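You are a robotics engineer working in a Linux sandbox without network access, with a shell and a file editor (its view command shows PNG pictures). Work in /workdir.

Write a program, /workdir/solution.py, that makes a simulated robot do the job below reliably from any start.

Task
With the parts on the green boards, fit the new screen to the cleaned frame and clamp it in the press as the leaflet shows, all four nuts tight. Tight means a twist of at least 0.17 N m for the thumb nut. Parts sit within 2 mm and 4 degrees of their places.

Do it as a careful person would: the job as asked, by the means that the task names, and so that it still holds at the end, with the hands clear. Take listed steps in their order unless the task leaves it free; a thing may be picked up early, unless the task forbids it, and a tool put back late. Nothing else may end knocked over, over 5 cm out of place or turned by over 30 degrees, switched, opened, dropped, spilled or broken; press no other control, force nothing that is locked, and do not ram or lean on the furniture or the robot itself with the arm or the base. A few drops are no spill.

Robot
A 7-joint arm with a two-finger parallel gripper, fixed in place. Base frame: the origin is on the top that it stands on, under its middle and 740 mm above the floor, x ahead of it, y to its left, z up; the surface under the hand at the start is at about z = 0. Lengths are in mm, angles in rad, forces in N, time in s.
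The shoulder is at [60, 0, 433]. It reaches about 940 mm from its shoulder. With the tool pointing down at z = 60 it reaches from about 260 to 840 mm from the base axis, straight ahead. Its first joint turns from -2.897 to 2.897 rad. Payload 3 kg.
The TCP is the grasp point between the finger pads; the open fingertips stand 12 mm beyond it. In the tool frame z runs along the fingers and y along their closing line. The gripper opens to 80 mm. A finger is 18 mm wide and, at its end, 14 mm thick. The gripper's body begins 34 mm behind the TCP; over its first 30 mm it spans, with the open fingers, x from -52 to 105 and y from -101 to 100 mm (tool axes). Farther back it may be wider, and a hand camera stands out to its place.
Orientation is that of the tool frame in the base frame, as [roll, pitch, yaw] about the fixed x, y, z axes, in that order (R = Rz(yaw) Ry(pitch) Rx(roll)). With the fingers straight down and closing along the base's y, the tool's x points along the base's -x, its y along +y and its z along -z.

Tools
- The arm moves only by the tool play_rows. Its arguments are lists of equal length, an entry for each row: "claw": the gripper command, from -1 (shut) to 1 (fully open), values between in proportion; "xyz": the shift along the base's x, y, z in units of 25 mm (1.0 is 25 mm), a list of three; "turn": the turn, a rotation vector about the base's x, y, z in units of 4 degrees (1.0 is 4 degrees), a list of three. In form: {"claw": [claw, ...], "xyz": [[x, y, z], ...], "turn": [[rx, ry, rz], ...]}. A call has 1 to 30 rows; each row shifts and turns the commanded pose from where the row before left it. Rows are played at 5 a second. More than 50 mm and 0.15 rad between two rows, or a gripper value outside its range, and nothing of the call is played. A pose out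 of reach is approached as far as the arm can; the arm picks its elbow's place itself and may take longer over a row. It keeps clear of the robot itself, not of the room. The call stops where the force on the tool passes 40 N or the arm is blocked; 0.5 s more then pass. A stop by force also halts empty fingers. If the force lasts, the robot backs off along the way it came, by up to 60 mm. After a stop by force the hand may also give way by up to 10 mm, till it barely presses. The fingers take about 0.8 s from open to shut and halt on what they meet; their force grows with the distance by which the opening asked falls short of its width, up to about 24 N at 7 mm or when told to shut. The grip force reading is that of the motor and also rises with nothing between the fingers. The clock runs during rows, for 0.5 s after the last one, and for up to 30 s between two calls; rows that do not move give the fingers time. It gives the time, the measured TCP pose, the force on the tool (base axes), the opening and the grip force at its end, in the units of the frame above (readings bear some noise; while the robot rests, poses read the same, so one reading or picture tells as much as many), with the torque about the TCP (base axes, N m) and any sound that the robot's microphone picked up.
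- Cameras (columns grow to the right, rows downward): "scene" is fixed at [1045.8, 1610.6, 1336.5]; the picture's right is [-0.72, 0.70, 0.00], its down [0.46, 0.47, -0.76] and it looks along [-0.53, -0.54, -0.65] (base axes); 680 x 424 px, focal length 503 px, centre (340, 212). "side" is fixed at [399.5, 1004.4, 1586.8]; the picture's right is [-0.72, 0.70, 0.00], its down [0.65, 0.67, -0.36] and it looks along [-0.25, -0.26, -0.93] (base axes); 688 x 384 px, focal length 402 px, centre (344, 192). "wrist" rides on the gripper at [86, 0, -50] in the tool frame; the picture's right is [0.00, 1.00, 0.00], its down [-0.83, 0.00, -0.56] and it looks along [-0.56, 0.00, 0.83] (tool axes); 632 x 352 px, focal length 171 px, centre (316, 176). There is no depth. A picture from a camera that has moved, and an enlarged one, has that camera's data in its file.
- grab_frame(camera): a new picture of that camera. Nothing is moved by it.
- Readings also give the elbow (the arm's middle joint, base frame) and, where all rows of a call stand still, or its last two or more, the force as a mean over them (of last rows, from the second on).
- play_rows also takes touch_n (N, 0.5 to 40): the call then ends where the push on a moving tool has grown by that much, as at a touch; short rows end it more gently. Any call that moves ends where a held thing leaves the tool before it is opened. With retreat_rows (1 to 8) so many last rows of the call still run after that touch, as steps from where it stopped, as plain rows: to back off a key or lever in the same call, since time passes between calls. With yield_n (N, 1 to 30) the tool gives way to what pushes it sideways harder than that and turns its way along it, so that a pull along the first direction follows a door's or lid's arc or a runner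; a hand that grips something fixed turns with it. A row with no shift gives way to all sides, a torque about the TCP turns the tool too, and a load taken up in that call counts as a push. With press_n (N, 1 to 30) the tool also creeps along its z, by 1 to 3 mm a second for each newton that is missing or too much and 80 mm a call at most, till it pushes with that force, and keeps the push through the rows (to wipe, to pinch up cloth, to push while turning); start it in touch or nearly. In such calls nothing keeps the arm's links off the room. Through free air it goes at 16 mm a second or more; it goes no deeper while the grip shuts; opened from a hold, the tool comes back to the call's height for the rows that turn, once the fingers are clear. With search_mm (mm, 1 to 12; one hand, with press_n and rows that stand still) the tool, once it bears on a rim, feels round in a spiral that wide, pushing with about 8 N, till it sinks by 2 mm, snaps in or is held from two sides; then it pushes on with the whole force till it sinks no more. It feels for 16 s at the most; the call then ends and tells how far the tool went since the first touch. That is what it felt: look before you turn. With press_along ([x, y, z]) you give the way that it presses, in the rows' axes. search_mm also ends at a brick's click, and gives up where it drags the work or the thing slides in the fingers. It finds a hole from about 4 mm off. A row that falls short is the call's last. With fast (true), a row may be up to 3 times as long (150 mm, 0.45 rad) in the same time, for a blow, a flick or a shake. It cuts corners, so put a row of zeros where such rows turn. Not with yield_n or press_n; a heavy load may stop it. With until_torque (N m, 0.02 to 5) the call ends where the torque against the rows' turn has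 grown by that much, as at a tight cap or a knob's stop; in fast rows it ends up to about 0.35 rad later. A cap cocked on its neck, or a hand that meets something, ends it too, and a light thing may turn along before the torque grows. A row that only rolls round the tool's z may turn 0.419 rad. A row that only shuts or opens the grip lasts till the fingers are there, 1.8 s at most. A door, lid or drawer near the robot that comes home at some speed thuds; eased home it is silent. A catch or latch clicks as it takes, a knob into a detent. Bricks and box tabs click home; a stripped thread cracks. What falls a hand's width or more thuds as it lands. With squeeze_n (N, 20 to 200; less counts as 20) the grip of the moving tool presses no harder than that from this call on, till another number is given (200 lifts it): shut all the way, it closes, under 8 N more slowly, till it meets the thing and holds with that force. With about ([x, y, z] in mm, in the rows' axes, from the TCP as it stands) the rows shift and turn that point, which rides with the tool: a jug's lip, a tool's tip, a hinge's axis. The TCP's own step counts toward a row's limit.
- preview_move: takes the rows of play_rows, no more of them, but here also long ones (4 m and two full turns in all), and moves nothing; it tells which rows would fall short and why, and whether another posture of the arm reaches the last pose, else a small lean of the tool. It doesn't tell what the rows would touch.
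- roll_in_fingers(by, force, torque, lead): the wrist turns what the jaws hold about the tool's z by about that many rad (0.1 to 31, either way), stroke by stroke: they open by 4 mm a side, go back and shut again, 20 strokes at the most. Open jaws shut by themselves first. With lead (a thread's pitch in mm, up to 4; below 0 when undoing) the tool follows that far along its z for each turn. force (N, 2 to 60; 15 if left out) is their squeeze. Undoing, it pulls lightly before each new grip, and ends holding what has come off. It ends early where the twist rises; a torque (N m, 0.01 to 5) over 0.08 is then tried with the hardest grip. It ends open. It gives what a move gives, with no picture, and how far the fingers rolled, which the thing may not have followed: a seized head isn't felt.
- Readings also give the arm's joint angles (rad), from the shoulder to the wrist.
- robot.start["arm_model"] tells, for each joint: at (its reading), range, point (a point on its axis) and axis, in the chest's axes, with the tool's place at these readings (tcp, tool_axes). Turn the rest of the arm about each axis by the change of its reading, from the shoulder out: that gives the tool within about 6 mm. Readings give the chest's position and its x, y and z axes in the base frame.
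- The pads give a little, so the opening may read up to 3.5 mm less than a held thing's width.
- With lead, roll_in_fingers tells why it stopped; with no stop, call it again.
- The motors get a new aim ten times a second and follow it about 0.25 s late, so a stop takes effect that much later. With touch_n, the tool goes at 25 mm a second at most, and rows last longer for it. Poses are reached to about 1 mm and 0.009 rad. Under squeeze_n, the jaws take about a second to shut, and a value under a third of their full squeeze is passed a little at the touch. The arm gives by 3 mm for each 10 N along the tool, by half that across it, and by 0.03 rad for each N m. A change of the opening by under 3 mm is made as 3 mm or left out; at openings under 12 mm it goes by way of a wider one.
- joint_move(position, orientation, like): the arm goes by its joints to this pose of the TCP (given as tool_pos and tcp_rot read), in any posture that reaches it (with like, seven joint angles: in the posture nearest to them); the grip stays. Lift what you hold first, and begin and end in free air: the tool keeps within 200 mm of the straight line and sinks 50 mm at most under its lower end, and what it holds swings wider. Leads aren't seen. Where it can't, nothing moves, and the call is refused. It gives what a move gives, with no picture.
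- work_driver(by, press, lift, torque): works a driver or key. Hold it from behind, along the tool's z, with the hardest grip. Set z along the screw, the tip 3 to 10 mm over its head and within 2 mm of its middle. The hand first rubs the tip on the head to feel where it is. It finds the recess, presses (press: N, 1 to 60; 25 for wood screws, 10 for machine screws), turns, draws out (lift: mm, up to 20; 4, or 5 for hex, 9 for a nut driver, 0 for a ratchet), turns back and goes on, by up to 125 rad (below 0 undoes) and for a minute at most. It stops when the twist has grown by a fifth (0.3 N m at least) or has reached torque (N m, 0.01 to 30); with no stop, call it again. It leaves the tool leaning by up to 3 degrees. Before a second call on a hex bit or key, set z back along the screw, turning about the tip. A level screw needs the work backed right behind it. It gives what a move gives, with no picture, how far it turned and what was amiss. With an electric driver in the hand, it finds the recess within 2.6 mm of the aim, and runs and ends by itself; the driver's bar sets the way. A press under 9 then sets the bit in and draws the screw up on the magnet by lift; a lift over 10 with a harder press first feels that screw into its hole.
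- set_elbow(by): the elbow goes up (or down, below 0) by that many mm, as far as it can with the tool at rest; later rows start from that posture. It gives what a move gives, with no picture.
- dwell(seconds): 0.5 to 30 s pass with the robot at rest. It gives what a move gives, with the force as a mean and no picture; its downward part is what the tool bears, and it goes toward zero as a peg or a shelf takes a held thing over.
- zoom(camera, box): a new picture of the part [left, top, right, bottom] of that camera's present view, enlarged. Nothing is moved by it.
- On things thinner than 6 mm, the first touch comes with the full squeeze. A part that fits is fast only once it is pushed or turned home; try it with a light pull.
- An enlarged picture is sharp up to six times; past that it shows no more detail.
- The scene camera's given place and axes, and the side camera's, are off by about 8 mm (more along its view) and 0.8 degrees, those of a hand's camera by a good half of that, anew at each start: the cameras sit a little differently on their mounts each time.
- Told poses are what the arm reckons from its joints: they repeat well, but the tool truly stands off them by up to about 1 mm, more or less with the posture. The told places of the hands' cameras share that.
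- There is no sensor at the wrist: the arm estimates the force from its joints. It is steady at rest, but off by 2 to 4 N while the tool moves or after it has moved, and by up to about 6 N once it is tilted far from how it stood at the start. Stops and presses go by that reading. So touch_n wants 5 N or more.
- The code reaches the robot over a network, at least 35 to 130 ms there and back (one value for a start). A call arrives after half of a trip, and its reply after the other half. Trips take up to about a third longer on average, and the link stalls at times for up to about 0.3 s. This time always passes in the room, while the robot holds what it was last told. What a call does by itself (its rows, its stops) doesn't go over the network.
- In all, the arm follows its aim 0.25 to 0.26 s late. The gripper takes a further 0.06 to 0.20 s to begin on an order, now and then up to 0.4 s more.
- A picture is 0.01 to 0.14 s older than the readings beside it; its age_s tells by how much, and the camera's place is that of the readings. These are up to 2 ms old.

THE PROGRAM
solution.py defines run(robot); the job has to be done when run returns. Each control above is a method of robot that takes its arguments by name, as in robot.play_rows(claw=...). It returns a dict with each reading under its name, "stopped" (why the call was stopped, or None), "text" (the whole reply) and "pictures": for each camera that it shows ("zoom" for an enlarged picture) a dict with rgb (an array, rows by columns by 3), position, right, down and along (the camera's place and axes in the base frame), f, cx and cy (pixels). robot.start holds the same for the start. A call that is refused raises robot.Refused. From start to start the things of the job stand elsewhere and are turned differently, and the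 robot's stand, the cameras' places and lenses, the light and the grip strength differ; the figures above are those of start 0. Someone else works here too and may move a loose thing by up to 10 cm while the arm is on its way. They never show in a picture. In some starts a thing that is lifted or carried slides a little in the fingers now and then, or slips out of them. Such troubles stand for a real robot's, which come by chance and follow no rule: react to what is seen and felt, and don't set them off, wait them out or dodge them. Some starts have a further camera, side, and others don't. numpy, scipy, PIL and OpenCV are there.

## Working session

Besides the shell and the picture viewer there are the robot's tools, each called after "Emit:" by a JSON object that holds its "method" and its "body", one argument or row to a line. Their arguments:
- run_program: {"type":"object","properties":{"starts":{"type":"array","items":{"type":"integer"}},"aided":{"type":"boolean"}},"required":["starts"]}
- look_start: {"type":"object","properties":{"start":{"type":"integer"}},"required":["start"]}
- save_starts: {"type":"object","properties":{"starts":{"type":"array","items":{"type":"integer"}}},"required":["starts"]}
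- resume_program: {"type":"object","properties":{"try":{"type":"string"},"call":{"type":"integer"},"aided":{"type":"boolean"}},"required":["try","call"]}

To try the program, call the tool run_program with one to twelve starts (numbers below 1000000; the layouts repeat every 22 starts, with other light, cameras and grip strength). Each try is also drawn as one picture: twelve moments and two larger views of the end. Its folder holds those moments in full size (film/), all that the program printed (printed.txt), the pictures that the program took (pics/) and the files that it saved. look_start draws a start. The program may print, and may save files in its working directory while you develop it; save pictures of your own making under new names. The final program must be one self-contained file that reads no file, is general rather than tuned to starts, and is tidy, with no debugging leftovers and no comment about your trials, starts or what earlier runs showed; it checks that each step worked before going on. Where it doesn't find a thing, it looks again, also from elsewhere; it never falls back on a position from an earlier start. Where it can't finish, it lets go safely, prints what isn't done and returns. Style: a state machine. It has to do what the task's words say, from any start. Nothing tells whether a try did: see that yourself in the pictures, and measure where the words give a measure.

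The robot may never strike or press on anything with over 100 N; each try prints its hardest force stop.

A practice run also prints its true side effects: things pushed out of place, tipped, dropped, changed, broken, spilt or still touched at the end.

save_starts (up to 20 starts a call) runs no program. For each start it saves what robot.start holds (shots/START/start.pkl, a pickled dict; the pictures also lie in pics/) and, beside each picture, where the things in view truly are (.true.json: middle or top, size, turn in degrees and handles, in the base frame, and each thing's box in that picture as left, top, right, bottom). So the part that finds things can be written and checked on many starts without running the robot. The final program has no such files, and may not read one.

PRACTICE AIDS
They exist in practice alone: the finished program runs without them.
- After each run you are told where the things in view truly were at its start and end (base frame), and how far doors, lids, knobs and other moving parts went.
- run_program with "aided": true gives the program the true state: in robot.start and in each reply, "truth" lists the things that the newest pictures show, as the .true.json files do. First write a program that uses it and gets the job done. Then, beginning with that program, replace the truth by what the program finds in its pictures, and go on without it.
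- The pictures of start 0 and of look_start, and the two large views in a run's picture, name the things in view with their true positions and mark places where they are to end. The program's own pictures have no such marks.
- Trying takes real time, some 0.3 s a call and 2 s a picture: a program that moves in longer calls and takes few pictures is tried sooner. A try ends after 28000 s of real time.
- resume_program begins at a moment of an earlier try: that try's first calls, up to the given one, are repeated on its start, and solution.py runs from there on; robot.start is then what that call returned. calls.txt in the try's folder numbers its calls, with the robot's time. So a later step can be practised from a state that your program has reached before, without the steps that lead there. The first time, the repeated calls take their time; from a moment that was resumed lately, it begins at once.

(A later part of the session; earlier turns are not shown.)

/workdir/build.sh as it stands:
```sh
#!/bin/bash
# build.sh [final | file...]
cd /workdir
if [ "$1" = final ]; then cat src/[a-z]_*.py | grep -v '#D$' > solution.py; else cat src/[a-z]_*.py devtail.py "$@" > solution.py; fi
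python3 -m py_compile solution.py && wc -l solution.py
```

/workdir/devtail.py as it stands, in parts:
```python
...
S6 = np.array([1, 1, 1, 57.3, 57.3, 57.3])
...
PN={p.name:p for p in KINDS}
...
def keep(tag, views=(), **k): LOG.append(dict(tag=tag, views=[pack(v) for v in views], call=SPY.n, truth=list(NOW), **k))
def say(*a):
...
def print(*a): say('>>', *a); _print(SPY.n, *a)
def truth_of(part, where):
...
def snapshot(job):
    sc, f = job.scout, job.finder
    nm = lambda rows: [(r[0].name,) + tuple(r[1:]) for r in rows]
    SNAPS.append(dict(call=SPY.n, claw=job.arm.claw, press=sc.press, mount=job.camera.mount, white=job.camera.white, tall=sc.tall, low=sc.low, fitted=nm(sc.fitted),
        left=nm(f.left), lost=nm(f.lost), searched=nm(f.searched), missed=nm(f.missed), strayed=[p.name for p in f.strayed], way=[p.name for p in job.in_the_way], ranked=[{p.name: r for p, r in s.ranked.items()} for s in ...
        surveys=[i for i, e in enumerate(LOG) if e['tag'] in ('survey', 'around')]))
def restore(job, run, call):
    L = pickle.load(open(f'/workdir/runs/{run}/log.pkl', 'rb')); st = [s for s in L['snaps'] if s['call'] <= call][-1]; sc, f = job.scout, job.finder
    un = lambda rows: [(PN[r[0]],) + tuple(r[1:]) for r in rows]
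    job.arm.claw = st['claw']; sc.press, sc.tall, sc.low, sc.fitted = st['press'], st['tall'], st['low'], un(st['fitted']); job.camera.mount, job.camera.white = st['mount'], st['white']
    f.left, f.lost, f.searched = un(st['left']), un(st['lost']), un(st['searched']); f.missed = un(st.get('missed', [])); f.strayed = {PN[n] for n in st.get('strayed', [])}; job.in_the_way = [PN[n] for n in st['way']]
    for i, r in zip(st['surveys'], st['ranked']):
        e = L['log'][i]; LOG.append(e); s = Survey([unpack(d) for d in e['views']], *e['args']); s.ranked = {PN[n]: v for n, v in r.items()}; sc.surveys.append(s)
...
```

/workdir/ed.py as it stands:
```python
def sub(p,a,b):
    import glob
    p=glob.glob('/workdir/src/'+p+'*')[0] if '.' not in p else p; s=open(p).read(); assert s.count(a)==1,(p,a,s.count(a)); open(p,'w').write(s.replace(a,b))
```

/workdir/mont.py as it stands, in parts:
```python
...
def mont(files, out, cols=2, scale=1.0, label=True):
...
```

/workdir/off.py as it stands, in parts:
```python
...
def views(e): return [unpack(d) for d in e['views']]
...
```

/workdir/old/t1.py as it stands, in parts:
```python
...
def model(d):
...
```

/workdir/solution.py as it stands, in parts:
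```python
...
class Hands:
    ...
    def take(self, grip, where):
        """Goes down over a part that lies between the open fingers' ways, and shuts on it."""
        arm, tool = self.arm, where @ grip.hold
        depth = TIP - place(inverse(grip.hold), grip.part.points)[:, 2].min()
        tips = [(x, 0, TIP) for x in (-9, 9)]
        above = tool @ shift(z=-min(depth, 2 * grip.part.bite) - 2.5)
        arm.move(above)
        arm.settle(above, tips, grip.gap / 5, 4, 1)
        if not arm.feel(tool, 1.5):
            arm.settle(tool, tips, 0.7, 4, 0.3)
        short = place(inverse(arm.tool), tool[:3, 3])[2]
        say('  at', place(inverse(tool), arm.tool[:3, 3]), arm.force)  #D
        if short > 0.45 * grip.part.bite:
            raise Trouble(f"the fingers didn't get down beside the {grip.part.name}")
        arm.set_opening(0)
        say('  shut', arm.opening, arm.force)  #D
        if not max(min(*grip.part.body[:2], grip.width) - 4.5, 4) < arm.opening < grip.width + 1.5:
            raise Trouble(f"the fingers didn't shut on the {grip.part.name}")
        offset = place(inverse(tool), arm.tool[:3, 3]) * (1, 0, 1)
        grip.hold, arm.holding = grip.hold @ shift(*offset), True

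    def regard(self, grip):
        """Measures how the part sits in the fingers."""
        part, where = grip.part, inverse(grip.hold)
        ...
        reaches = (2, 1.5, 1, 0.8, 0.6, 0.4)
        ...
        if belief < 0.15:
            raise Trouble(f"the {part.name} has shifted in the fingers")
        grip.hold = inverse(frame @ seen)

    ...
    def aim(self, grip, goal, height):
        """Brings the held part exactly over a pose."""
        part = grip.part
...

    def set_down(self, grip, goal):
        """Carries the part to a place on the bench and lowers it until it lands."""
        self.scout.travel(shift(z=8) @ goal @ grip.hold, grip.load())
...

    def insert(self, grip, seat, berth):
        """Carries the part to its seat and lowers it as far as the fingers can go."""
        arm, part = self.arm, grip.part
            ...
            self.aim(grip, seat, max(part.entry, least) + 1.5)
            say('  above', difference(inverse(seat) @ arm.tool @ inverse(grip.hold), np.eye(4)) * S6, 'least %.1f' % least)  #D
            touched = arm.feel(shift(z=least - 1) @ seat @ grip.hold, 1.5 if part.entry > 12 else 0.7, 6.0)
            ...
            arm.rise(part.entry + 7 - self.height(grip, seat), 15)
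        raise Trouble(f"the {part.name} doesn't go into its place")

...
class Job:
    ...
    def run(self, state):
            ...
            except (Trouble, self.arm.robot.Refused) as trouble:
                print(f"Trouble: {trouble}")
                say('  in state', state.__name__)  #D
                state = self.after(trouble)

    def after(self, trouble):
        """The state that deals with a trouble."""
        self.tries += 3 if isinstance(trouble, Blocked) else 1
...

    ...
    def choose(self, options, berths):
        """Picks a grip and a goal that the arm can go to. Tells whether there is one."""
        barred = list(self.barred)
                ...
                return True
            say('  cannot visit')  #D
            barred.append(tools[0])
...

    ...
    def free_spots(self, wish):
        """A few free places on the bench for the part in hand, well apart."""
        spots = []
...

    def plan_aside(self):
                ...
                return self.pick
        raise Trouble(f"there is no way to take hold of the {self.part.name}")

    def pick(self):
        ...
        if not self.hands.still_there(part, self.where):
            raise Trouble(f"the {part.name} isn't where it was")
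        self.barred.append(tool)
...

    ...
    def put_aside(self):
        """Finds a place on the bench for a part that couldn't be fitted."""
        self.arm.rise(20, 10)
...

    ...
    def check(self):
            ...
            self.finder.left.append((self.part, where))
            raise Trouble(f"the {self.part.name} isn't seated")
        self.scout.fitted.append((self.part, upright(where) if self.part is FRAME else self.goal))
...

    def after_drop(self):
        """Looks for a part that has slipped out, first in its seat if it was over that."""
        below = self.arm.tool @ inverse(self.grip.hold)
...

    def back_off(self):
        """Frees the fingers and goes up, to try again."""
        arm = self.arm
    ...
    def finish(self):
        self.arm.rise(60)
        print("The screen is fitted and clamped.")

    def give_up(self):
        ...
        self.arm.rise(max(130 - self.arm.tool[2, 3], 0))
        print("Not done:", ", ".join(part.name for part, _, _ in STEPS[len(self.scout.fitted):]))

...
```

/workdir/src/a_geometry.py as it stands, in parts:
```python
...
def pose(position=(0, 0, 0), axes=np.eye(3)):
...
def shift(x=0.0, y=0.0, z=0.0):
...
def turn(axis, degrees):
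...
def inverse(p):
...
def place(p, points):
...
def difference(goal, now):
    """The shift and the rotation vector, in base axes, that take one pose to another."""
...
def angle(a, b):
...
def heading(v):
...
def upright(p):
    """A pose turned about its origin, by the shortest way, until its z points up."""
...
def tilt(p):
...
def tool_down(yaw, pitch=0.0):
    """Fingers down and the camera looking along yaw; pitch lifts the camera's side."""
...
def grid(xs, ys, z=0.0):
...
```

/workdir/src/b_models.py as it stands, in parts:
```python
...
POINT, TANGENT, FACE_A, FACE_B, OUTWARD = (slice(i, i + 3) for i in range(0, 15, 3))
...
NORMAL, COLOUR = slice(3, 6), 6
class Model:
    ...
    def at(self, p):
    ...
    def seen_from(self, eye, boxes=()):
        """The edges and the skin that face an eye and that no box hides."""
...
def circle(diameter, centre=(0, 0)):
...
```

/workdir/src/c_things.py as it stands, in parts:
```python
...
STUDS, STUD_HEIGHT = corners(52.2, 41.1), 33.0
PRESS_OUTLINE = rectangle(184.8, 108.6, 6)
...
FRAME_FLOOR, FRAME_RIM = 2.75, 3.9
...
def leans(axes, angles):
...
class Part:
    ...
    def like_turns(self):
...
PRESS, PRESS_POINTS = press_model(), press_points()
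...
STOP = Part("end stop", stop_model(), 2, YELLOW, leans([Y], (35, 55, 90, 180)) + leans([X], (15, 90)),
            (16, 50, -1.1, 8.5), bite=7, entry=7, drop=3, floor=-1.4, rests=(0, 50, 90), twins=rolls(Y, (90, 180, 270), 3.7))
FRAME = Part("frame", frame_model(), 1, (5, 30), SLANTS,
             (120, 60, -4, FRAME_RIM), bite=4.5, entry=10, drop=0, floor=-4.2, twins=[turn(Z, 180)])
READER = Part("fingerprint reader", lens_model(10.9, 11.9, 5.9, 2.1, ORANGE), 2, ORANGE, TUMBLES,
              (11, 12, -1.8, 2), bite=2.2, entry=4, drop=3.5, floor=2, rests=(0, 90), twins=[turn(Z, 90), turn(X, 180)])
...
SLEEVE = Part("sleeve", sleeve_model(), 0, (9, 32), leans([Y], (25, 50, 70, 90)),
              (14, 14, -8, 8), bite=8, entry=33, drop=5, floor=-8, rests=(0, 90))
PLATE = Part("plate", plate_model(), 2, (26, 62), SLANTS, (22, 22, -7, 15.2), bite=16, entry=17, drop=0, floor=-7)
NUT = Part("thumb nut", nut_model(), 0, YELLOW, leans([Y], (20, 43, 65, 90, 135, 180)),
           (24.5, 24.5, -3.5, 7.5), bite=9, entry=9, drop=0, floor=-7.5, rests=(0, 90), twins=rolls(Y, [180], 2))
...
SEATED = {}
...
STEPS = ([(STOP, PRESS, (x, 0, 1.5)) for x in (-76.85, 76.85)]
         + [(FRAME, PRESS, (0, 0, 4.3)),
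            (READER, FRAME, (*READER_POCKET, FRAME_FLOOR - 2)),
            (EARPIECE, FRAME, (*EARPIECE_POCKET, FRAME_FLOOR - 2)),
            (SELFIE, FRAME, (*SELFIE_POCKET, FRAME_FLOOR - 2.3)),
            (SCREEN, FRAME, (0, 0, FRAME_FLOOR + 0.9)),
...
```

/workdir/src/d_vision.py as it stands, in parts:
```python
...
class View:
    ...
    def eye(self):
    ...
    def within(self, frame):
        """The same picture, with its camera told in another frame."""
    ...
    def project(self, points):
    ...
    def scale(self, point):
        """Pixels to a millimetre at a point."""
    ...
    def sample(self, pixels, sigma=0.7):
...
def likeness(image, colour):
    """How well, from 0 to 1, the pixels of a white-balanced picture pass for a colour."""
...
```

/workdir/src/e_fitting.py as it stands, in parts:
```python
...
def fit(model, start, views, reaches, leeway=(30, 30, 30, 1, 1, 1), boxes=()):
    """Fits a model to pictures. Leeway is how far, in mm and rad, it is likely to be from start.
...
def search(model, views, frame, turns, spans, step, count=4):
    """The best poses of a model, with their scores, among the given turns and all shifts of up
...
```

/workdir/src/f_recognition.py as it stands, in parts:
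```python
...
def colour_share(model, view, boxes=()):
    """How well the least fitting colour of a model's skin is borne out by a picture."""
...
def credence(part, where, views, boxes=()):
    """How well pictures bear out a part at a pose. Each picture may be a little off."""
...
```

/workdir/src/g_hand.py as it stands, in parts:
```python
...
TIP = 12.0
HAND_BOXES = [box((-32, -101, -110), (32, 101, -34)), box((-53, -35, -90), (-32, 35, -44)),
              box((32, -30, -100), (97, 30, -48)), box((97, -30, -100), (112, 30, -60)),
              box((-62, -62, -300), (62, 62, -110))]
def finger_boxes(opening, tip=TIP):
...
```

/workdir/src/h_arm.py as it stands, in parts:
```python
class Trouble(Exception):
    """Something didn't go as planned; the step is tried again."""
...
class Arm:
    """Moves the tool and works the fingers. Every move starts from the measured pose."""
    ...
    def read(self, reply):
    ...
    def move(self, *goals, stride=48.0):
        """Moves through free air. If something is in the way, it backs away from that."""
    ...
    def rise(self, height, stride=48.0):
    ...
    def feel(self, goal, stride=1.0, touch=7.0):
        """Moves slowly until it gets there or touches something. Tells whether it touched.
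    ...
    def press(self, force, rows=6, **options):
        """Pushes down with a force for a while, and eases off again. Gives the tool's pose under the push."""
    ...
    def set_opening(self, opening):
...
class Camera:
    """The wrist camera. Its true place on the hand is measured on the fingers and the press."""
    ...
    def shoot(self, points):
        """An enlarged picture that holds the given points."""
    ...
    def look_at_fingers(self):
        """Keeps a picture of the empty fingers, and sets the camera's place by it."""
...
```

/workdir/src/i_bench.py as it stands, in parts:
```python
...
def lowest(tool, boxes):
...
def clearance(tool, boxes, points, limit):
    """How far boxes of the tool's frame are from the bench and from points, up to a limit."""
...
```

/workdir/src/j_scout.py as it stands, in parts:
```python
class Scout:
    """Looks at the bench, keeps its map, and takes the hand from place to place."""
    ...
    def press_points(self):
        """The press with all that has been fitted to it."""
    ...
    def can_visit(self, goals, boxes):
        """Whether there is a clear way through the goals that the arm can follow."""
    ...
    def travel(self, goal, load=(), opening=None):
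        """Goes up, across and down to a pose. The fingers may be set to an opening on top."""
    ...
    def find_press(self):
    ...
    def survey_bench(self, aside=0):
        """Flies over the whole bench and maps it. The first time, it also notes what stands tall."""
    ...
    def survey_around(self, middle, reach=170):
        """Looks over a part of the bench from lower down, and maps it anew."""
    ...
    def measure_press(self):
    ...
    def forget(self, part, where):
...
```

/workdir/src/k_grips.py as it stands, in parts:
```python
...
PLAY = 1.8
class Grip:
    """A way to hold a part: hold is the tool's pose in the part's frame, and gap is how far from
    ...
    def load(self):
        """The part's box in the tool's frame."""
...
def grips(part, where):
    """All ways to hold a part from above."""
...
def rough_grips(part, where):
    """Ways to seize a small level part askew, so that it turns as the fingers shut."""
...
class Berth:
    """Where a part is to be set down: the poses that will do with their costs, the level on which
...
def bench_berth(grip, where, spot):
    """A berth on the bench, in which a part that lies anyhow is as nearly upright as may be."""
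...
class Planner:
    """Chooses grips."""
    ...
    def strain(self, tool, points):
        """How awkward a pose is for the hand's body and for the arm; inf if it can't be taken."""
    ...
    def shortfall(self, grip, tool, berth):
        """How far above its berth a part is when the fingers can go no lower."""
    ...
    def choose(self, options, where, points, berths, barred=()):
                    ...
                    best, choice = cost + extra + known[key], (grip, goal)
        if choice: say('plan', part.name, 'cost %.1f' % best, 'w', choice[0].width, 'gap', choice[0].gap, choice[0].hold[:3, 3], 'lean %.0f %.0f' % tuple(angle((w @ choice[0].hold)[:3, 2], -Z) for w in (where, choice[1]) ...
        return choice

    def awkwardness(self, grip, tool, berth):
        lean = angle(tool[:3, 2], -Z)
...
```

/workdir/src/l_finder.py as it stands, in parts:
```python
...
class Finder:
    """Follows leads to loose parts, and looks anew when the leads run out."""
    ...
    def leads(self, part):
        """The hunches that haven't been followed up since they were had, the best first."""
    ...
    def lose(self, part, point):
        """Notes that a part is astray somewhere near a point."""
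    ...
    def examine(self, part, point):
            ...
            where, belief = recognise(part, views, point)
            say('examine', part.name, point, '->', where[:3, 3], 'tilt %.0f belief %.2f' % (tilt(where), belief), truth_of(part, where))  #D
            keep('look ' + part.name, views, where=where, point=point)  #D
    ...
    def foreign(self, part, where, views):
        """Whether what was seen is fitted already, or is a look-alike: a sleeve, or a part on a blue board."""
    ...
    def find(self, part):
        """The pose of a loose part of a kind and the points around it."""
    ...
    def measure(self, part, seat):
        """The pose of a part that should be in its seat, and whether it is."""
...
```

```bash
cd /workdir && cat > src/m_hands.py <<'EOF'


# ----------------------------------------------------------------------------------------------
# Handling parts.
# ----------------------------------------------------------------------------------------------

class Hands:
    """Takes parts up, sets them down, presses them home, and screws nuts on."""

    SEEN_TIP = 9.2
    REACHES = (2, 1.5, 1, 0.8, 0.6, 0.4)
    CORNERS = ((50, 16.5), (-50, -16.5))
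    TWIST = 0.28

    def __init__(self, scout, planner):
        self.scout, self.planner, self.arm, self.camera = scout, planner, scout.arm, scout.camera

    def fingers(self, tool):
        """The boxes by which the fingers hide things."""
        return [(tool @ middle, half) for middle, half in finger_boxes(self.arm.opening, self.SEEN_TIP)]

    def look_again(self, part, where, limit):
        """The pose of a part at a known height, from the hand's present place. It must be near where it was seen."""
        view, boxes = self.camera.shoot(place(where, 1.3 * part.points)), self.fingers(self.arm.tool)
        seen, _ = fit(part.model, where, [view], (limit, *self.REACHES), (3, 3, 0.05, 0.002, 0.002, 0.05), boxes)
        belief = credence(part, seen, [view], boxes)
        say('  pre', difference(seen, where)[[0, 1, 5]] * (1, 1, 57.3), 'belief %.2f' % belief, truth_of(part, seen))  #D
        keep('pre ' + part.name, [view], where=seen)  #D
        if belief < 0.18 or np.linalg.norm((seen - where)[:3, 3]) > limit:
            raise Trouble(f"the {part.name} isn't where it was")
        return seen

    def gauge(self, grip, where, points):
        """Learns the height of a thin part by touching its top, and gives its pose."""
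        arm, hover, resting = self.arm, self.arm.tool, self.planner.resting(grip, where, points)
        arm.set_opening(0)
        arm.move(shift(z=5) @ resting)
        height = arm.sound(resting)
        say('  gauge %.2f' % height, 'lean %.0f' % angle(resting[:3, 2], -Z), truth_of(grip.part, where))  #D
        arm.move(hover)
        arm.set_opening(grip.width + 2 * grip.gap)
        if abs(height) > 2.5:
            raise Trouble(f"the {grip.part.name} isn't felt where it was seen")
        return self.look_again(grip.part, shift(z=height) @ where, 2.5)

    def reach_for(self, grip, where):
        """Goes down until a part is between the open fingers."""
        arm, tool = self.arm, where @ grip.hold
        depth = TIP - place(inverse(grip.hold), grip.part.points)[:, 2].min()
        tips = [(x, 0, TIP) for x in (-9, 9)]
        above = tool @ shift(z=-min(depth, 2 * grip.part.bite) - 2.5)
        arm.move(above)
        arm.settle(above, tips, grip.gap / 5, 4, 1)
        if not arm.feel(tool, 1.5):
            arm.settle(tool, tips, 0.7, 8 if grip.part.thin else 3, 0.3)
        say('  at', place(inverse(tool), arm.tool[:3, 3]), arm.force)  #D
        if place(inverse(arm.tool), tool[:3, 3])[2] > 0.45 * grip.part.bite:
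            raise Trouble(f"the fingers didn't get down beside the {grip.part.name}")

    def shut_on(self, grip, where):
        arm = self.arm
        arm.set_opening(0)
        say('  shut', arm.opening, place(inverse(where @ grip.hold), arm.tool[:3, 3]), arm.force)  #D
        if not max(min(*grip.part.body[:2], grip.width) - 4.5, 4) < arm.opening < grip.width + 1.5:
            raise Trouble(f"the fingers didn't shut on the {grip.part.name}")
        offset = place(inverse(where @ grip.hold), arm.tool[:3, 3]) * (1, 0, 1)
        grip.hold, arm.holding = grip.hold @ shift(*offset), True

    def regard(self, grip):
        """Measures how the part sits in the fingers, in which it may have slid. Gives the picture."""
        part, held = grip.part, inverse(grip.hold)
        view = self.camera.shoot(place(self.arm.tool @ held, 1.5 * part.points))
        back = self.camera.mount[:3, 3] - held[:3, 3]
        frame = shift(*held[:3, 3]) @ turn(Y, np.degrees(np.arctan2(back[0], back[2])))
        local, start, boxes = view.within(self.arm.tool @ frame), inverse(frame) @ held, self.fingers(inverse(frame))
        step = np.clip(part.radius / 25, 0.4, 2)
        slides = search(part.model, [local], np.eye(4), [lean @ start for lean in leans([Y], range(-24, 25, 6))],
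                        (min(part.radius / 2, 14), step, min(part.radius / 2, 14)), step, 2)
        loose = [fit(part.model, guess, [local], self.REACHES, (3, 0.5, 3, 0.05, 0.2, 0.02), boxes)[0]
                 for guess in [start] + [guess for _, guess in slides]]
        beliefs = np.array([credence(part, guess, [local], boxes) for guess in loose])
        best = loose[np.argmax(beliefs + 0.06 * (np.arange(len(loose)) == 0))]
        slide = difference(best, start)
        if np.linalg.norm(slide[:3]) > 1.7 or abs(slide[4]) > 0.07:
            start = best
            say('  SLID')  #D
        seen, _ = fit(part.model, start, [local], self.REACHES, (1, 0.5, 0.15, 0.01, 0.03, 0.01), boxes)
        say('  hand', difference(frame @ seen, held) * S6, 'belief', np.round(beliefs * 100).astype(int), 'loose', (difference(frame @ best, held) * S6)[[0, 2, 3, 4, 5]], truth_of(part, self.arm.tool @ frame @ seen))  #D
        keep('hand ' + part.name, [view], where=self.arm.tool @ frame @ seen, hold=grip.hold, opening=self.arm.opening, mount=self.camera.mount)  #D
        if beliefs.max() < 0.12:
            raise Trouble(f"the {part.name} has shifted in the fingers")
        grip.hold = inverse(frame @ seen)
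        return view

    def sight(self, view, grip, seat):
        """A seat in the frame, put right by a picture that shows the frame behind the held part."""
        frame = self.scout.frame
        boxes = self.fingers(self.arm.tool) + [(self.arm.tool @ middle, half) for middle, half in grip.load()]
        seen, share = fit(FRAME.model, frame, [view], self.REACHES, (3, 3, 0.02, 0.001, 0.001, 0.01), boxes)
        say('  sight', difference(inverse(frame) @ seen, np.eye(4))[[0, 1, 5]] * (1, 1, 57.3), '%.2f' % share)  #D
        return seen @ inverse(frame) @ seat if share > 0.3 else seat

    def miss(self, grip, goal):
        """How far the held part is from a pose."""
        return (self.arm.tool @ inverse(grip.hold) - goal)[:3, 3]

    def aim(self, grip, goal, height):
        """Brings the held part exactly over a pose."""
        part = grip.part
        ends = place(inverse(grip.hold), [part.low, np.r_[part.high[:2], part.low[2]]])
        self.arm.settle(shift(z=height) @ goal @ grip.hold, ends, 0.35, 10)

    def set_down(self, grip, goal):
        """Carries the part to a place on the bench and lowers it until it lands."""
        self.scout.travel(shift(z=10) @ goal @ grip.hold, grip.load())
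        self.arm.feel(shift(z=-2) @ goal @ grip.hold, 1.0, 6.0)
        say('  down', self.miss(grip, goal), self.arm.force)  #D

    def insert(self, grip, planned, berth):
        """Carries the part to its seat and lowers it as far as the fingers can go."""
        arm, part = self.arm, grip.part
        self.scout.travel(shift(z=part.entry + 7) @ planned @ grip.hold, grip.load())
        for attempt in range(4):
            view = self.regard(grip)
            seat = self.sight(view, grip, planned) if part.thin else planned
            if angle((seat @ grip.hold)[:3, 2], -Z) > berth.lean + 4:
                raise Trouble(f"the {part.name} has turned in the fingers")
            least = part.entry - 2 if part is NUT else min(self.planner.shortfall(grip, seat @ grip.hold, berth), part.drop)
            self.aim(grip, seat, max(part.entry, least) + 1.5)
            say('  above', difference(inverse(seat) @ arm.tool @ inverse(grip.hold), np.eye(4)) * S6, 'least %.1f' % least)  #D
            touched = arm.feel(shift(z=least - 1) @ seat @ grip.hold, 1.5 if part.entry > 12 else 0.7, 6.0)
            say('  down', touched, difference(inverse(seat) @ arm.tool @ inverse(grip.hold), np.eye(4)) * S6, arm.force)  #D
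            if self.miss(grip, seat)[2] > least + 1.3 and not part.thin:
                arm.press(10, 10, search_mm=2.5)
                say('  search', difference(inverse(seat) @ arm.tool @ inverse(grip.hold), np.eye(4)) * S6, arm.force)  #D
            miss = self.miss(grip, seat)
            if miss[2] < max(least, part.entry * part.thin) + 1.5 and not (part.thin and np.hypot(*miss[:2]) > 0.7 + 0.2 * attempt):
                if part is STOP:
                    arm.press(12)
                return
            arm.rise(part.entry + 7 - miss[2], 15)
        raise Trouble(f"the {part.name} doesn't go into its place")

    def let_go(self):
        arm = self.arm
        arm.set_opening(arm.opening + 2 * PLAY + 1.5)
        arm.move(arm.tool @ shift(z=-15), stride=8)

    def land_thumb(self, point, level):
        """Sets the shut fingers down over a point in the frame, clear of its rim. Gives the pose
        that they would have on a level above its floor, and how far above that they have landed."""
        spot = self.scout.frame @ shift(*np.clip(point, *self.CORNERS[::-1]), FRAME_FLOOR + level + TIP)
        tools = [spot @ tool_down(yaw) for yaw in (90, -90)]
        points = self.scout.press_points()
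        tool = min(tools, key=lambda tool: self.planner.strain(tool, points) + angle(tool[:3, 0], self.arm.tool[:3, 0]) / 100)
        self.scout.travel(shift(z=9) @ tool, opening=0)
        self.arm.settle(shift(z=9) @ tool, [(0, 0, TIP)], 1.0, 3, 2)
        height = self.arm.sound(tool)
        say('  thumb', point, '%.2f' % height)  #D
        return tool, height

    def gauge_frame(self):
        """The frame's pose, with the height and the slope that the fingers feel on its floor."""
        heights = []
        for corner in self.CORNERS:
            heights.append(self.land_thumb(corner, 0)[1])
            self.arm.rise(10)
        across = np.r_[np.subtract(*self.CORNERS), 0]
        slope = np.degrees((heights[0] - heights[1]) / np.linalg.norm(across))
        return self.scout.frame @ shift(z=np.mean(heights)) @ turn(np.cross(across, Z), slope)

    def press_home(self, part, seat):
        """Presses a thin part into its place with the shut fingers. Tells whether it lies flush then."""
        middle = place(inverse(self.scout.frame), seat[:3, 3])
        level, flush = max(middle[2] + part.body[3] - FRAME_FLOOR, 0), True
        for point in self.CORNERS if part.large else [middle[:2]]:
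            tool, height = self.land_thumb(point, level)
            for force in (9, 12, 15):
                if 0.6 < height < 4.8:
                    height = (self.arm.press(force, 10, search_mm=3) - tool)[2, 3]
                    say('  rub', force, '%.2f' % height, self.arm.reply['text'].split('\n')[-1][:150])  #D
            flush &= height <= 0.6
            self.arm.rise(10)
        return flush

    def screw_down(self):
        """Turns the nut between the fingers until it is tight. Tells whether it got so."""
        arm, tight = self.arm, False
        arm.holding = False
        for _ in range(5):
            stopped = arm.read(arm.robot.roll_in_fingers(by=31, force=15, torque=self.TWIST, lead=1.0))
            say('  roll', arm.tool[:3, 3], arm.opening, [l for l in arm.reply['text'].split('\n') if l.startswith(('fingers', 'stro', 'stop'))])  #D
            tight = "torque asked for" in (stopped or "")
            if tight:
                break
        arm.claw = arm.opening / 40 - 1
        arm.move(arm.tool @ shift(z=-15), stride=8)
        return tight
EOF
python3 - <<'EOF'
from ed import sub
sub('h_','''    def settle(self, goal''','''    def sound(self, goal):
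        """Lowers the tool until it bears on something at about a pose. Gives how far above the pose that is."""
        self.feel(shift(z=-1) @ goal, 1.0, 6.0)
        return (self.press(6) - goal)[2, 3]

    def settle(self, goal''')
sub('c_','''        self.large = self.radius > 50
''','''        self.large, self.thin = self.radius > 50, body[3] - body[2] < 5
''')
sub('c_','SEATED = {}\n','')
sub('c_','(11, 12, -1.8, 2), bite=2.2','(11, 12, -1.8, 2), bite=2.3')
sub('c_','(7, 13, -1.9, 1.9), bite=2,','(7, 13, -1.9, 1.9), bite=2.2,')
sub('c_','bite=2.2, entry=4, drop=4.5','bite=2.4, entry=4, drop=4.5')
sub('f_','''    return min(likeness(seen, colour)[0, skin[:, COLOUR] == colour].mean() for colour in set(skin[:, COLOUR]))''',
'''    groups = {colour: skin[:, COLOUR] == colour for colour in set(skin[:, COLOUR])}
    return min(likeness(seen, colour)[0, group].mean() for colour, group in groups.items() if group.mean() > 0.04)''')
sub('j_','''        self.press = None
''','''        self.press = self.frame = None
''')
sub('k_','''    def awkwardness(self''','''    def resting(self, grip, where, points):
        """The pose in which the shut fingers rest on top of a part, upright if there is room for that."""
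        length, width, _, top = grip.part.body
        face = place(where, grid(np.arange(-length, length + 1) / 2, np.arange(-width, width + 1) / 2, top).reshape(-1, 3))
        leaning = where @ grip.hold
        plumb = shift(*place(leaning, (0, 0, TIP))) @ tool_down(heading(leaning[:3, 1]) - 90)
        solid_points = self.scout.press_points()
        for tool in (plumb, leaning):
            local = place(inverse(tool), face)
            tool = tool @ shift(z=local[(abs(local[:, :2]) < (9, 14)).all(1), 2].min(initial=50) - TIP)
            if clearance(tool, finger_boxes(0), solid_points, 1) >= 1 and self.strain(tool, np.vstack([points, solid_points])) < 6:
                break
        return tool

    def awkwardness(self''')
sub('l_','''        model, boxes = SEATED.get(part, part.model), []
        where, _ = fit(model, seat,''','''        boxes = [(seat @ shift(z=-1.5), np.array([12, 12, 2.5]))] if part.thin and not part.large else []
        where, _ = fit(part.model, seat,''')
sub('l_','''        self.left, self.lost, self.missed, self.searched = [], [], [], []
''','''        self.left, self.lost, self.missed, self.searched, self.strangers = [], [], [], [], []
''')
sub('l_','''        fitted = [where[:3, 3] for other, where in self.scout.fitted if other is part]
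''','''        known = [where[:3, 3] for other, where in self.scout.fitted + self.strangers if other is part]
''')
sub('l_','stale = fitted + [','stale = known + [')
sub('l_','''            if belief < 0.7 * self.CREDIBLE or self.foreign(part, where, views):
                return None
''','''            if belief < 0.7 * self.CREDIBLE:
                return None
            if self.foreign(part, where, views):
                self.strangers.append((part, pose(point)))
                return None
''')
sub('l_','''        scout = self.scout
        for misses in range(18):
            score, where''','''        scout, misses = self.scout, 0
        while misses < 18:
            strangers = len(self.strangers)
            score, where''')
sub('l_','''            else:
                self.missed.append((part, where[:3, 3]))
''','''            elif len(self.strangers) > strangers:
                continue
            else:
                self.missed.append((part, where[:3, 3]))
            misses += 1
''')
sub('l_','''    def left_points(self):''','''    def on_press(self):
        """The small parts that seem to lie on the press. Each is noted as left there."""
        found = []
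        for part in (STOP, READER, SLEEVE, NUT):
            for _, where in self.leads(part)[:sum(other is part for other, _, _ in STEPS)]:
                if (abs(place(inverse(self.scout.press), where[:3, 3])[:2]) < PRESS_OUTLINE.max(0)).all():
                    found.append(part)
                    self.left.append((part, where))
        return found

    def left_points(self):''')
EOF
cat > src/z_run.py <<'EOF'


# ----------------------------------------------------------------------------------------------
# The job, as a state machine. Each state is a method that gives the next one, or None at the end.
# ----------------------------------------------------------------------------------------------

class Job:
    TRIES = 12

    def __init__(self, robot):
        self.arm = Arm(robot)
        self.camera = Camera(self.arm)
        self.scout = Scout(self.arm, self.camera)
        self.finder, self.planner = Finder(self.scout), Planner(self.scout)
        self.hands = Hands(self.scout, self.planner)
        self.in_the_way = None
        self.part = self.seat = self.where = self.points = self.grip = self.goal = None
        self.direct, self.barred, self.tries, self.tightened = False, [], 0, 0

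    def run(self, state):
        while state is not None:
            try:
                state = state()
            except (Trouble, self.arm.robot.Refused) as trouble:
                print(f"Trouble: {trouble}")
                say('  in state', state.__name__)  #D
                state = None if state in (self.finish, self.give_up) else self.after(trouble)

    def after(self, trouble):
        """The state that deals with a trouble."""
        self.tries += 4 if isinstance(trouble, Blocked) else 1
        if self.tries > self.TRIES:
            return self.give_up
        if isinstance(trouble, Dropped):
            return self.after_drop
        return self.put_aside if self.arm.holding else self.back_off

    def map_bench(self):
        scout = self.scout
        self.camera.look_at_fingers()
        scout.find_press()
        scout.survey_bench()
        scout.measure_press()
        say('press', scout.press[:3, 3], heading(scout.press[:3, 0]))  #D
        self.in_the_way = [PLATE] + self.finder.on_press()
        return self.next_step

    def next_step(self):
        """Clears the press, fits the parts in the leaflet's order, and goes round the nuts once more."""
        fitted = self.scout.fitted
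        self.barred, self.tries = [], 0
        snapshot(self)  #D
        if self.in_the_way:
            self.part, self.seat = self.in_the_way[0], None
        elif len(fitted) < len(STEPS):
            self.part, anchor, position = STEPS[len(fitted)]
            self.seat = (self.scout.press if anchor is PRESS else self.scout.frame) @ shift(*position)
        elif self.tightened < len(STUDS):
            self.part, self.seat = fitted[self.tightened - len(STUDS)]
        else:
            return self.finish
        say('STEP', len(fitted), self.part.name, 'park' if self.seat is None else '')  #D
        return self.locate

    def locate(self):
        if len(self.scout.fitted) == len(STEPS):
            self.where, self.points = self.seat, self.scout.low
            return self.tighten
        self.where, points = self.finder.find(self.part)
        self.scout.forget(self.part, self.where)
        self.points = np.vstack([points, self.scout.low, self.finder.left_points()])
        if self.part is NUT and self.seat is not None and self.on_stud():
            return self.tighten
        self.finder.left.append((self.part, self.where))
        return self.plan_aside if self.seat is None or tilt(self.where) > 20 else self.plan_direct

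    def on_stud(self):
        offset = (self.where - self.seat)[:3, 3]
        return np.hypot(*offset[:2]) < 2 and -2 < offset[2] < NUT.entry - 1 and tilt(self.where) < 8

    def seat_berth(self):
        poses = [(0, self.seat @ like) for like in self.part.like_turns()]
        return Berth(poses, self.seat[2, 3] + self.part.floor, self.scout.press_points(), self.part.drop, 18)

    def choose(self, options, berths):
        """Picks a grip and a goal that the arm can go to. Tells whether there is one."""
        barred = list(self.barred)
        for _ in range(3):
            choice = self.planner.choose(options, self.where, self.points, berths, barred)
            if choice is None:
                return False
            self.grip, self.goal = choice
            tools = [self.where @ self.grip.hold, shift(z=5) @ self.goal @ self.grip.hold]
            if self.scout.can_visit(tools, HAND_BOXES + self.grip.fingers() + self.grip.load()):
                return True
            say('  cannot visit')  #D
            barred.append(tools[0])
        return False

    def plan_direct(self):
        berth = self.seat_berth()
        self.direct = self.choose(grips(self.part, self.where), lambda grip: berth)
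        return self.pick if self.direct else self.plan_aside

    def free_spots(self, wish):
        """A few free places on the bench for the part in hand, well apart."""
        spots = []
        for spot in self.scout.free_spots(max(self.part.radius + 3, 40), wish, self.finder.left_points()):
            if len(spots) < 4 and all(np.linalg.norm(spot - other) > 70 for other in spots):
                spots.append(spot)
        return spots

    def plan_aside(self):
        self.direct = False
        options = grips(self.part, self.where) + rough_grips(self.part, self.where)
        for spot in self.free_spots(self.where[:3, 3]):
            if self.choose(options, lambda grip: bench_berth(grip, self.where, spot)):
                say('  spot', place(inverse(self.scout.press), spot), 'tilt %.0f' % tilt(self.goal))  #D
                return self.pick
        raise Trouble(f"there is no way to take hold of the {self.part.name}")

    def pick(self):
        part, grip, tool = self.part, self.grip, self.where @ self.grip.hold
        self.scout.travel(tool @ shift(z=-25), opening=grip.width + 2 * grip.gap)
        gauged = part.thin and tilt(self.where) < 12
        self.hands.look_again(part, self.where, 3.5 if gauged else 2.5)
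        if gauged:
            self.where = self.hands.gauge(grip, self.where, self.points)
        self.barred.append(tool)
        self.hands.reach_for(grip, self.where)
        self.hands.shut_on(grip, self.where)
        self.barred.pop()
        self.finder.left.pop()
        self.arm.rise(25, 10)
        return self.insert if self.direct else self.set_aside

    def set_aside(self):
        self.hands.set_down(self.grip, self.goal)
        self.hands.let_go()
        self.finder.left.append((self.part, self.goal))
        if self.seat is not None:
            self.tries += 1
            return self.locate if self.tries <= self.TRIES else self.give_up
        self.in_the_way.pop(0)
        if self.part.large:
            self.scout.survey_around(self.where[:3, 3])
        return self.next_step

    def put_aside(self):
        """Finds a place on the bench for a part that couldn't be fitted."""
        self.arm.rise(20, 10)
        self.direct = False
        for spot in self.free_spots(self.arm.tool[:3, 3]):
            berth = bench_berth(self.grip, self.where, spot)
            cost, self.goal = min(((cost + self.planner.awkwardness(self.grip, goal @ self.grip.hold, berth), goal)
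                                   for cost, goal in berth.poses), key=lambda option: option[0])
            if cost < np.inf:
                return self.set_aside
        return self.give_up

    def insert(self):
        self.hands.insert(self.grip, self.goal, self.seat_berth())
        if self.part is NUT:
            return self.screw_down
        self.hands.let_go()
        self.finder.left.append((self.part, self.goal))
        return self.press_home if self.part.thin else self.check

    def press_home(self):
        if not self.hands.press_home(self.part, self.goal):
            raise Trouble(f"the {self.part.name} doesn't lie flush")
        return self.check

    def tighten(self):
        """Goes back to a nut that is on its stud."""
        self.goal, self.grip = self.seat, self.planner.twister(self.where)
        self.scout.travel(self.where @ self.grip.hold @ shift(z=-25), opening=self.grip.width + 2 * self.grip.gap)
        self.hands.reach_for(self.grip, self.where)
        return self.screw_down

    def screw_down(self):
        again = len(self.scout.fitted) == len(STEPS)
        if not again:
            self.finder.left.append((self.part, self.goal))
        if not self.hands.screw_down():
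            raise Trouble("the nut hasn't got tight")
        self.tightened += again
        return self.next_step if again else self.check

    def check(self):
        """Looks whether the part is in its seat."""
        where, seated = self.finder.measure(self.part, self.goal)
        if not seated:
            raise Trouble(f"the {self.part.name} isn't seated")
        if self.part is FRAME:
            self.scout.frame = upright(where)
            self.goal = self.scout.frame = self.hands.gauge_frame()
        self.finder.left.pop()
        self.scout.fitted.append((self.part, self.goal))
        return self.next_step

    def after_drop(self):
        """Looks for a part that has slipped out, first in its seat if it was over that."""
        below = self.arm.tool @ inverse(self.grip.hold)
        self.arm.rise(20, 10)
        self.arm.set_opening(40)
        if self.direct and np.hypot(*(below - self.goal)[:2, 3]) < 8:
            self.finder.left.append((self.part, self.goal))
            return self.locate if self.part is NUT else self.press_home if self.part.thin else self.check
        self.finder.lose(self.part, below[:3, 3])
        return self.locate

    def back_off(self):
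        """Frees the fingers and goes up, to try again."""
        arm = self.arm
        if arm.claw == -1 and arm.opening > 2:
            arm.set_opening(arm.opening + 8)
        if arm.tool[2, 3] < 90:
            arm.move(arm.tool @ shift(z=-20), stride=10)
        return self.map_bench if self.in_the_way is None else self.locate

    def finish(self):
        print("The screen is fitted and clamped.")
        self.arm.rise(60)

    def give_up(self):
        """Tells what is left to do, lowers what the hand holds until it lands, and draws back."""
        arm = self.arm
        undone = [f"the {part.name}" for part, _, _ in STEPS[len(self.scout.fitted):]]
        print("Not done:", ", ".join(undone + ["the last tightening of the nuts"]))
        if arm.holding:
            arm.feel(shift(z=-lowest(arm.tool, self.grip.load())) @ arm.tool, 3, 6)
            arm.set_opening(arm.opening + 8)
        arm.rise(max(130 - arm.tool[2, 3], 0))


def run(robot):
    job = Job(robot)
    job.run(job.map_bench)
EOF
python3 - <<'EOF'
from ed import sub
sub('k_','''    def awkwardness(self''','''    def twister(self, where):
        """An upright grip on a nut that is on its stud."""
        holds = [tool_down(yaw) @ shift(z=NUT.bite - NUT.body[3] - TIP) for yaw in range(0, 360, 30)]
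        points = self.scout.press_points()
        return Grip(NUT, min(holds, key=lambda hold: self.strain(where @ hold, points)), NUT.body[1], 4, 0)

    def awkwardness(self''')
sub('devtail.py','''press=sc.press, mount''','''press=sc.press, frame=sc.frame, strangers=nm(f.strangers), mount''')
sub('devtail.py','''    f.left, f.lost,''','''    sc.frame = st.get('frame'); f.strangers = un(st.get('strangers', []))
    f.left, f.lost,''')
EOF
cat > exp.py <<'EOF'
RESUME=("026_start5",228)
def first(job):
    job.scout.frame=[w for p,w in job.scout.fitted if p is FRAME][0]
    job.scout.frame=job.hands.gauge_frame(); job.scout.fitted[-1]=(FRAME,job.scout.frame)
    old=job.next_step
    def nxt(): return None if len(job.scout.fitted)>=7 else old()
    job.next_step=nxt
    return nxt
EOF
./build.sh exp.py
```

```text
2248 solution.py
```

Emit:
{"method": "resume_program", "body": {
  "try": "026_start5",
  "call": 228,
  "aided": true
}}

```text
start 5: the program ran to its end; ended at 529 s after 153 calls; force stops 0; side effects: none; picture: runs/028_start5/film.png
truly, at the start (base frame, mm): cleaned phone frame middle [628.0, 414.0, 17.0], turned -147.0 degrees; earpiece middle [258.0, 57.0, 15.0], turned -135.0 degrees; replacement screen middle [670.0, 348.0, 14.0], turned -147.0 degrees; pressure pad middle [429.0, -40.0, 17.0], turned -45.0 degrees; press plate middle [707.0, 312.0, 30.0], turned -172.0 degrees; end stop middle [364.0, 153.0, 9.0], turned 46.0 degrees; end stop middle [400.0, -107.0, 14.0], turned 50.0 degrees; stop sleeve middle [303.0, -36.0, 13.0], turned -152.0 degrees; stop sleeve middle [361.0, -54.0, 13.0], turned 92.0 degrees; stop sleeve middle [504.0, 40.0, 8.0], turned 105.0 degrees; thumb nut middle [214.0, 284.0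, 8.0], turned 83.0 degrees; thumb nut middle [201.0, -17.0, 13.0], turned 42.0 degrees; thumb nut middle [348.0, 255.0, 8.0], turned 90.0 degrees; thumb nut middle [281.0, 199.0, 8.0], turned -43.0 degrees
truly, at the end (base frame, mm): cleaned phone frame middle [495.0, 149.0, 16.0], turned -135.0 degrees; selfie camera middle [293.0, 93.0, 15.0], turned -135.0 degrees; earpiece middle [547.0, 179.0, 18.0], turned -132.0 degrees; fingerprint reader middle [464.0, 118.0, 17.0], turned -135.0 degrees; replacement screen middle [670.0, 348.0, 14.0], turned -147.0 degrees; pressure pad middle [429.0, -40.0, 17.0], turned -45.0 degrees; press plate middle [419.0, 409.0, 16.0], turned -179.0 degrees; end stop middle [549.0, 203.0, 14.0], turned 45.0 degrees; end stop middle [441.0, 94.0, 14.0], turned 45.0 degrees; stop sleeve middle [592.0, 59.0, 8.0], turned 108.0 degrees; stop sleeve middle [303.0, -36.0, 13.0], turned -152.0 degrees; stop sleeve middle [361.0, -54.0, 13.0], turned 92.0 degrees; stop sleeve middle [504.0, 40.0, 8.0], turned 105.0 degrees; thumb nut middle [214.0, 284.0, 8.0], turned 83.0 degrees; thumb nut middle [201.0, -17.0, 13.0], turned 42.0 degrees; thumb nut middle [348.0, 255.0, 8.0], turned 90.0 degrees
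337 Trouble: the earpiece has turned in the fingers
376 Trouble: the earpiece has turned in the fingers
377 Not done: the earpiece, the selfie camera, the screen, the pad, the sleeve, the sleeve, the sleeve, the sleeve, the plate, the thumb nut, the thumb nut, the thumb nut, the thumb nut, the last tightening of the nuts
calls 381 cpu 75 t 528.8
```

```bash
cd /workdir; W=200 ./S 028_start5
```

```text
 235 L2     thumb (50, 16.5) -0.93
 242 L2     thumb (-50, -16.5) -1.03
 243 L2   STEP 3 fingerprint reader 
 243 L2   leads fingerprint reader [0.54, 0.41, 0.36, 0.34, 0.34, 0.31, 0.3]
 251 L2   examine fingerprint reader [390.1 197.3   2.0] -> [390.6 198.1   2.1] tilt 0 belief 0.51 T[,0.4,-0.1,-0.1] t0 y0
 251 L3   plan fingerprint reader cost 2.0 w 12 gap 4 [-0.0  0.0 11.7] lean 0 0
 256 L3     pre [-0.0  0.1 -0.1] belief 0.41 T[,0.4,-0.1,-0.1] t0 y0
 261 L4     gauge 0.10 lean 0 T[,0.4,-0.1,-0.1] t0 y0
 264 L4     pre [-0.0  0.0  0.2] belief 0.38 T[,0.4,-0.1,-0.2] t0 y0
 269 L5     at [-0.0  0.2 -0.0] [-0.6  0.5  0.1]
 270 L5     shut 10.6 [-0.1  0.2  0.1] [-0.6  0.6  0.1]
 275 L5     hand [ 0.2 -0.0  0.3 -0.0  0.6  0.0] belief [51 49 27] loose [-0.4  0.7  0.0  1.8  0.0] T[,0.3,-0.0,-0.7] t1 y0
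 275 L6     sight [0.9 0.2 0.1] 0.48
 284 L6     above [-0.0  0.1  5.1 -0.1  0.1  0.4] least 2.5
 285 L6     down False [ 0.0  0.3  2.3  0.2  0.1 -0.0] [-1.3  1.2  2.0]
 295 L6     thumb [-43.9  -0.0] 0.09
 305 L6   check fingerprint reader [1.3 0.1 0.3 4.3 0.8 1.2] belief 0.31 T[,0.2,,0.3,-0.0] t0 y0
 305 L7   STEP 4 earpiece 
 305 L7   leads earpiece [0.43, 0.29, 0.23, 0.23, 0.18, 0.17, 0.17]
 313 L7   examine earpiece [258.4  56.3  12.5] -> [258.2  57.5  15.4] tilt 0 belief 0.72 T[-0.2,-0.5,-0.4] t0 y0
 313 L8   plan earpiece cost 6.2 w 7 gap 4 [ 0.0  2.2 13.3] lean 8 8
 319 L8     pre [-0.2  0.0 -0.1] belief 0.73 T[,0.0,-0.5,-0.4] t0 y0
 325 L9     gauge -0.11 lean 8 T[-0.2,-0.5,-0.4] t0 y0
 328 L9     pre [-0.2  0.2  0.1] belief 0.67 T[-0.0,-0.7,-0.3] t0 y0
 330 L10    at [-0.6 -0.1 -0.0] [0.1 0.5 0.5]
 331 L10    shut 5.6 [-0.6 -0.1  0.1] [0.0 0.5 0.4]
 337 L10    SLID
 337 L10    hand [ 3.1 -0.0 -1.2  0.4 18.8  0.7] belief [20 24 38] loose [ 3.1 -1.3  0.4 18.5  0.7] T[-2.4,,1.5,-1.0] t2 y0
 337 L11    sight [1.2 0.6 0.2] 0.48
 337 L11  >> Trouble: the earpiece has turned in the fingers
 337 L11    in state insert
 344 L11    down [ 0.0 -0.2  1.6] [0.3 0.4 1.6]
 354 L11  examine earpiece [521.7 310.2   1.9] -> [523.6 312.5   3.1] tilt 0 belief 0.78 T[,0.4,-0.5,-1.1] t0 y0
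 354 L12  plan earpiece cost 2.5 w 7 gap 4 [ 0.0  0.0 12.1] lean 0 0
 359 L12    pre [-0.1 -0.2 -0.0] belief 0.60 T[,0.5,-0.3,-1.1] t0 y0
 364 L13    gauge -0.69 lean 0 T[,0.4,-0.5,-1.1] t0 y0
 367 L13    pre [-0.1  0.3 -0.0] belief 0.56 T[,0.5,-0.8,-0.4] t0 y0
 370 L14    at [-0.4 -0.5  0.2] [0.2 0.8 0.0]
 371 L14    shut 5.6 [-0.3 -0.5 -0.3] [0.1 0.9 1.2]
 376 L14    SLID
 376 L14    hand [ 1.9 -0.2 -4.2 -0.1 22.7 -0.2] belief [18 42 20] loose [ 1.9 -4.2 -0.1 22.7 -0.2] T[-1.2,,0.8,-5.0] t0 y0
 376 L15    sight [1.0 0.8 0.1] 0.54
 376 L15  >> Trouble: the earpiece has turned in the fingers
 376 L15    in state insert
 377 L15  >> Not done: the earpiece, the selfie camera, the screen, the pad, the sleeve, the sleeve, the sleeve, the sleeve, the plate, the thumb nut, the thumb nut, the thumb nut, the thumb nut, the 
```

```bash
cd /workdir && cat > t.py <<'EOF'
exec(open('off.py').read())
L=load('028_start5')['log']; ims=[]
for i in (5,10,14):
    e=L[i]; v=views(e)[0]; part=PN[e['tag'].split(' ',1)[1]]
    for w in (v.tool@inverse(e['hold']),e['where']):
        c=v.project((v.tool@inverse(e['hold']))[:3,3]); r=13*v.scale(w[:3,3]); k=200/r
        M=np.array([[k,0,200-k*c[0]],[0,k,200-k*c[1]]]); im=cv2.warpAffine(np.clip(255*(v.rgb/255)**0.6,0,255).astype('u1'),M,(400,400),flags=cv2.INTER_CUBIC)
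        boxes=[(v.tool@m,h) for m,h in finger_boxes(e['opening'],9.2)]
        for u in v.project(part.model.at(w).seen_from(v.eye,boxes)[0][:,POINT]): cv2.circle(im,tuple(int(x) for x in (M@np.r_[u,1])*16),14,(255,0,255),-1,cv2.LINE_AA,4)
        print(i,colour_share(part.model.at(w),v,boxes),v.sample(v.project(place(w,(0,0,2)))[None,None],3))
        ims.append(im)
mont(ims[0::2]+ims[1::2],'v/a.png',3,1,label=False)
EOF
python3 t.py
```

```text
5 0.6960899 [[[17.6 19.7 23.8]]]
5 0.7504541 [[[14.0 16.3 20.9]]]
10 0.009077285 [[[48.7 54.3 58.1]]]
10 1.0 [[[50.1 55.4 59.0]]]
14 0.051980786 [[[33.6 36.0 37.8]]]
14 1.0 [[[59.9 64.6 68.1]]]
```

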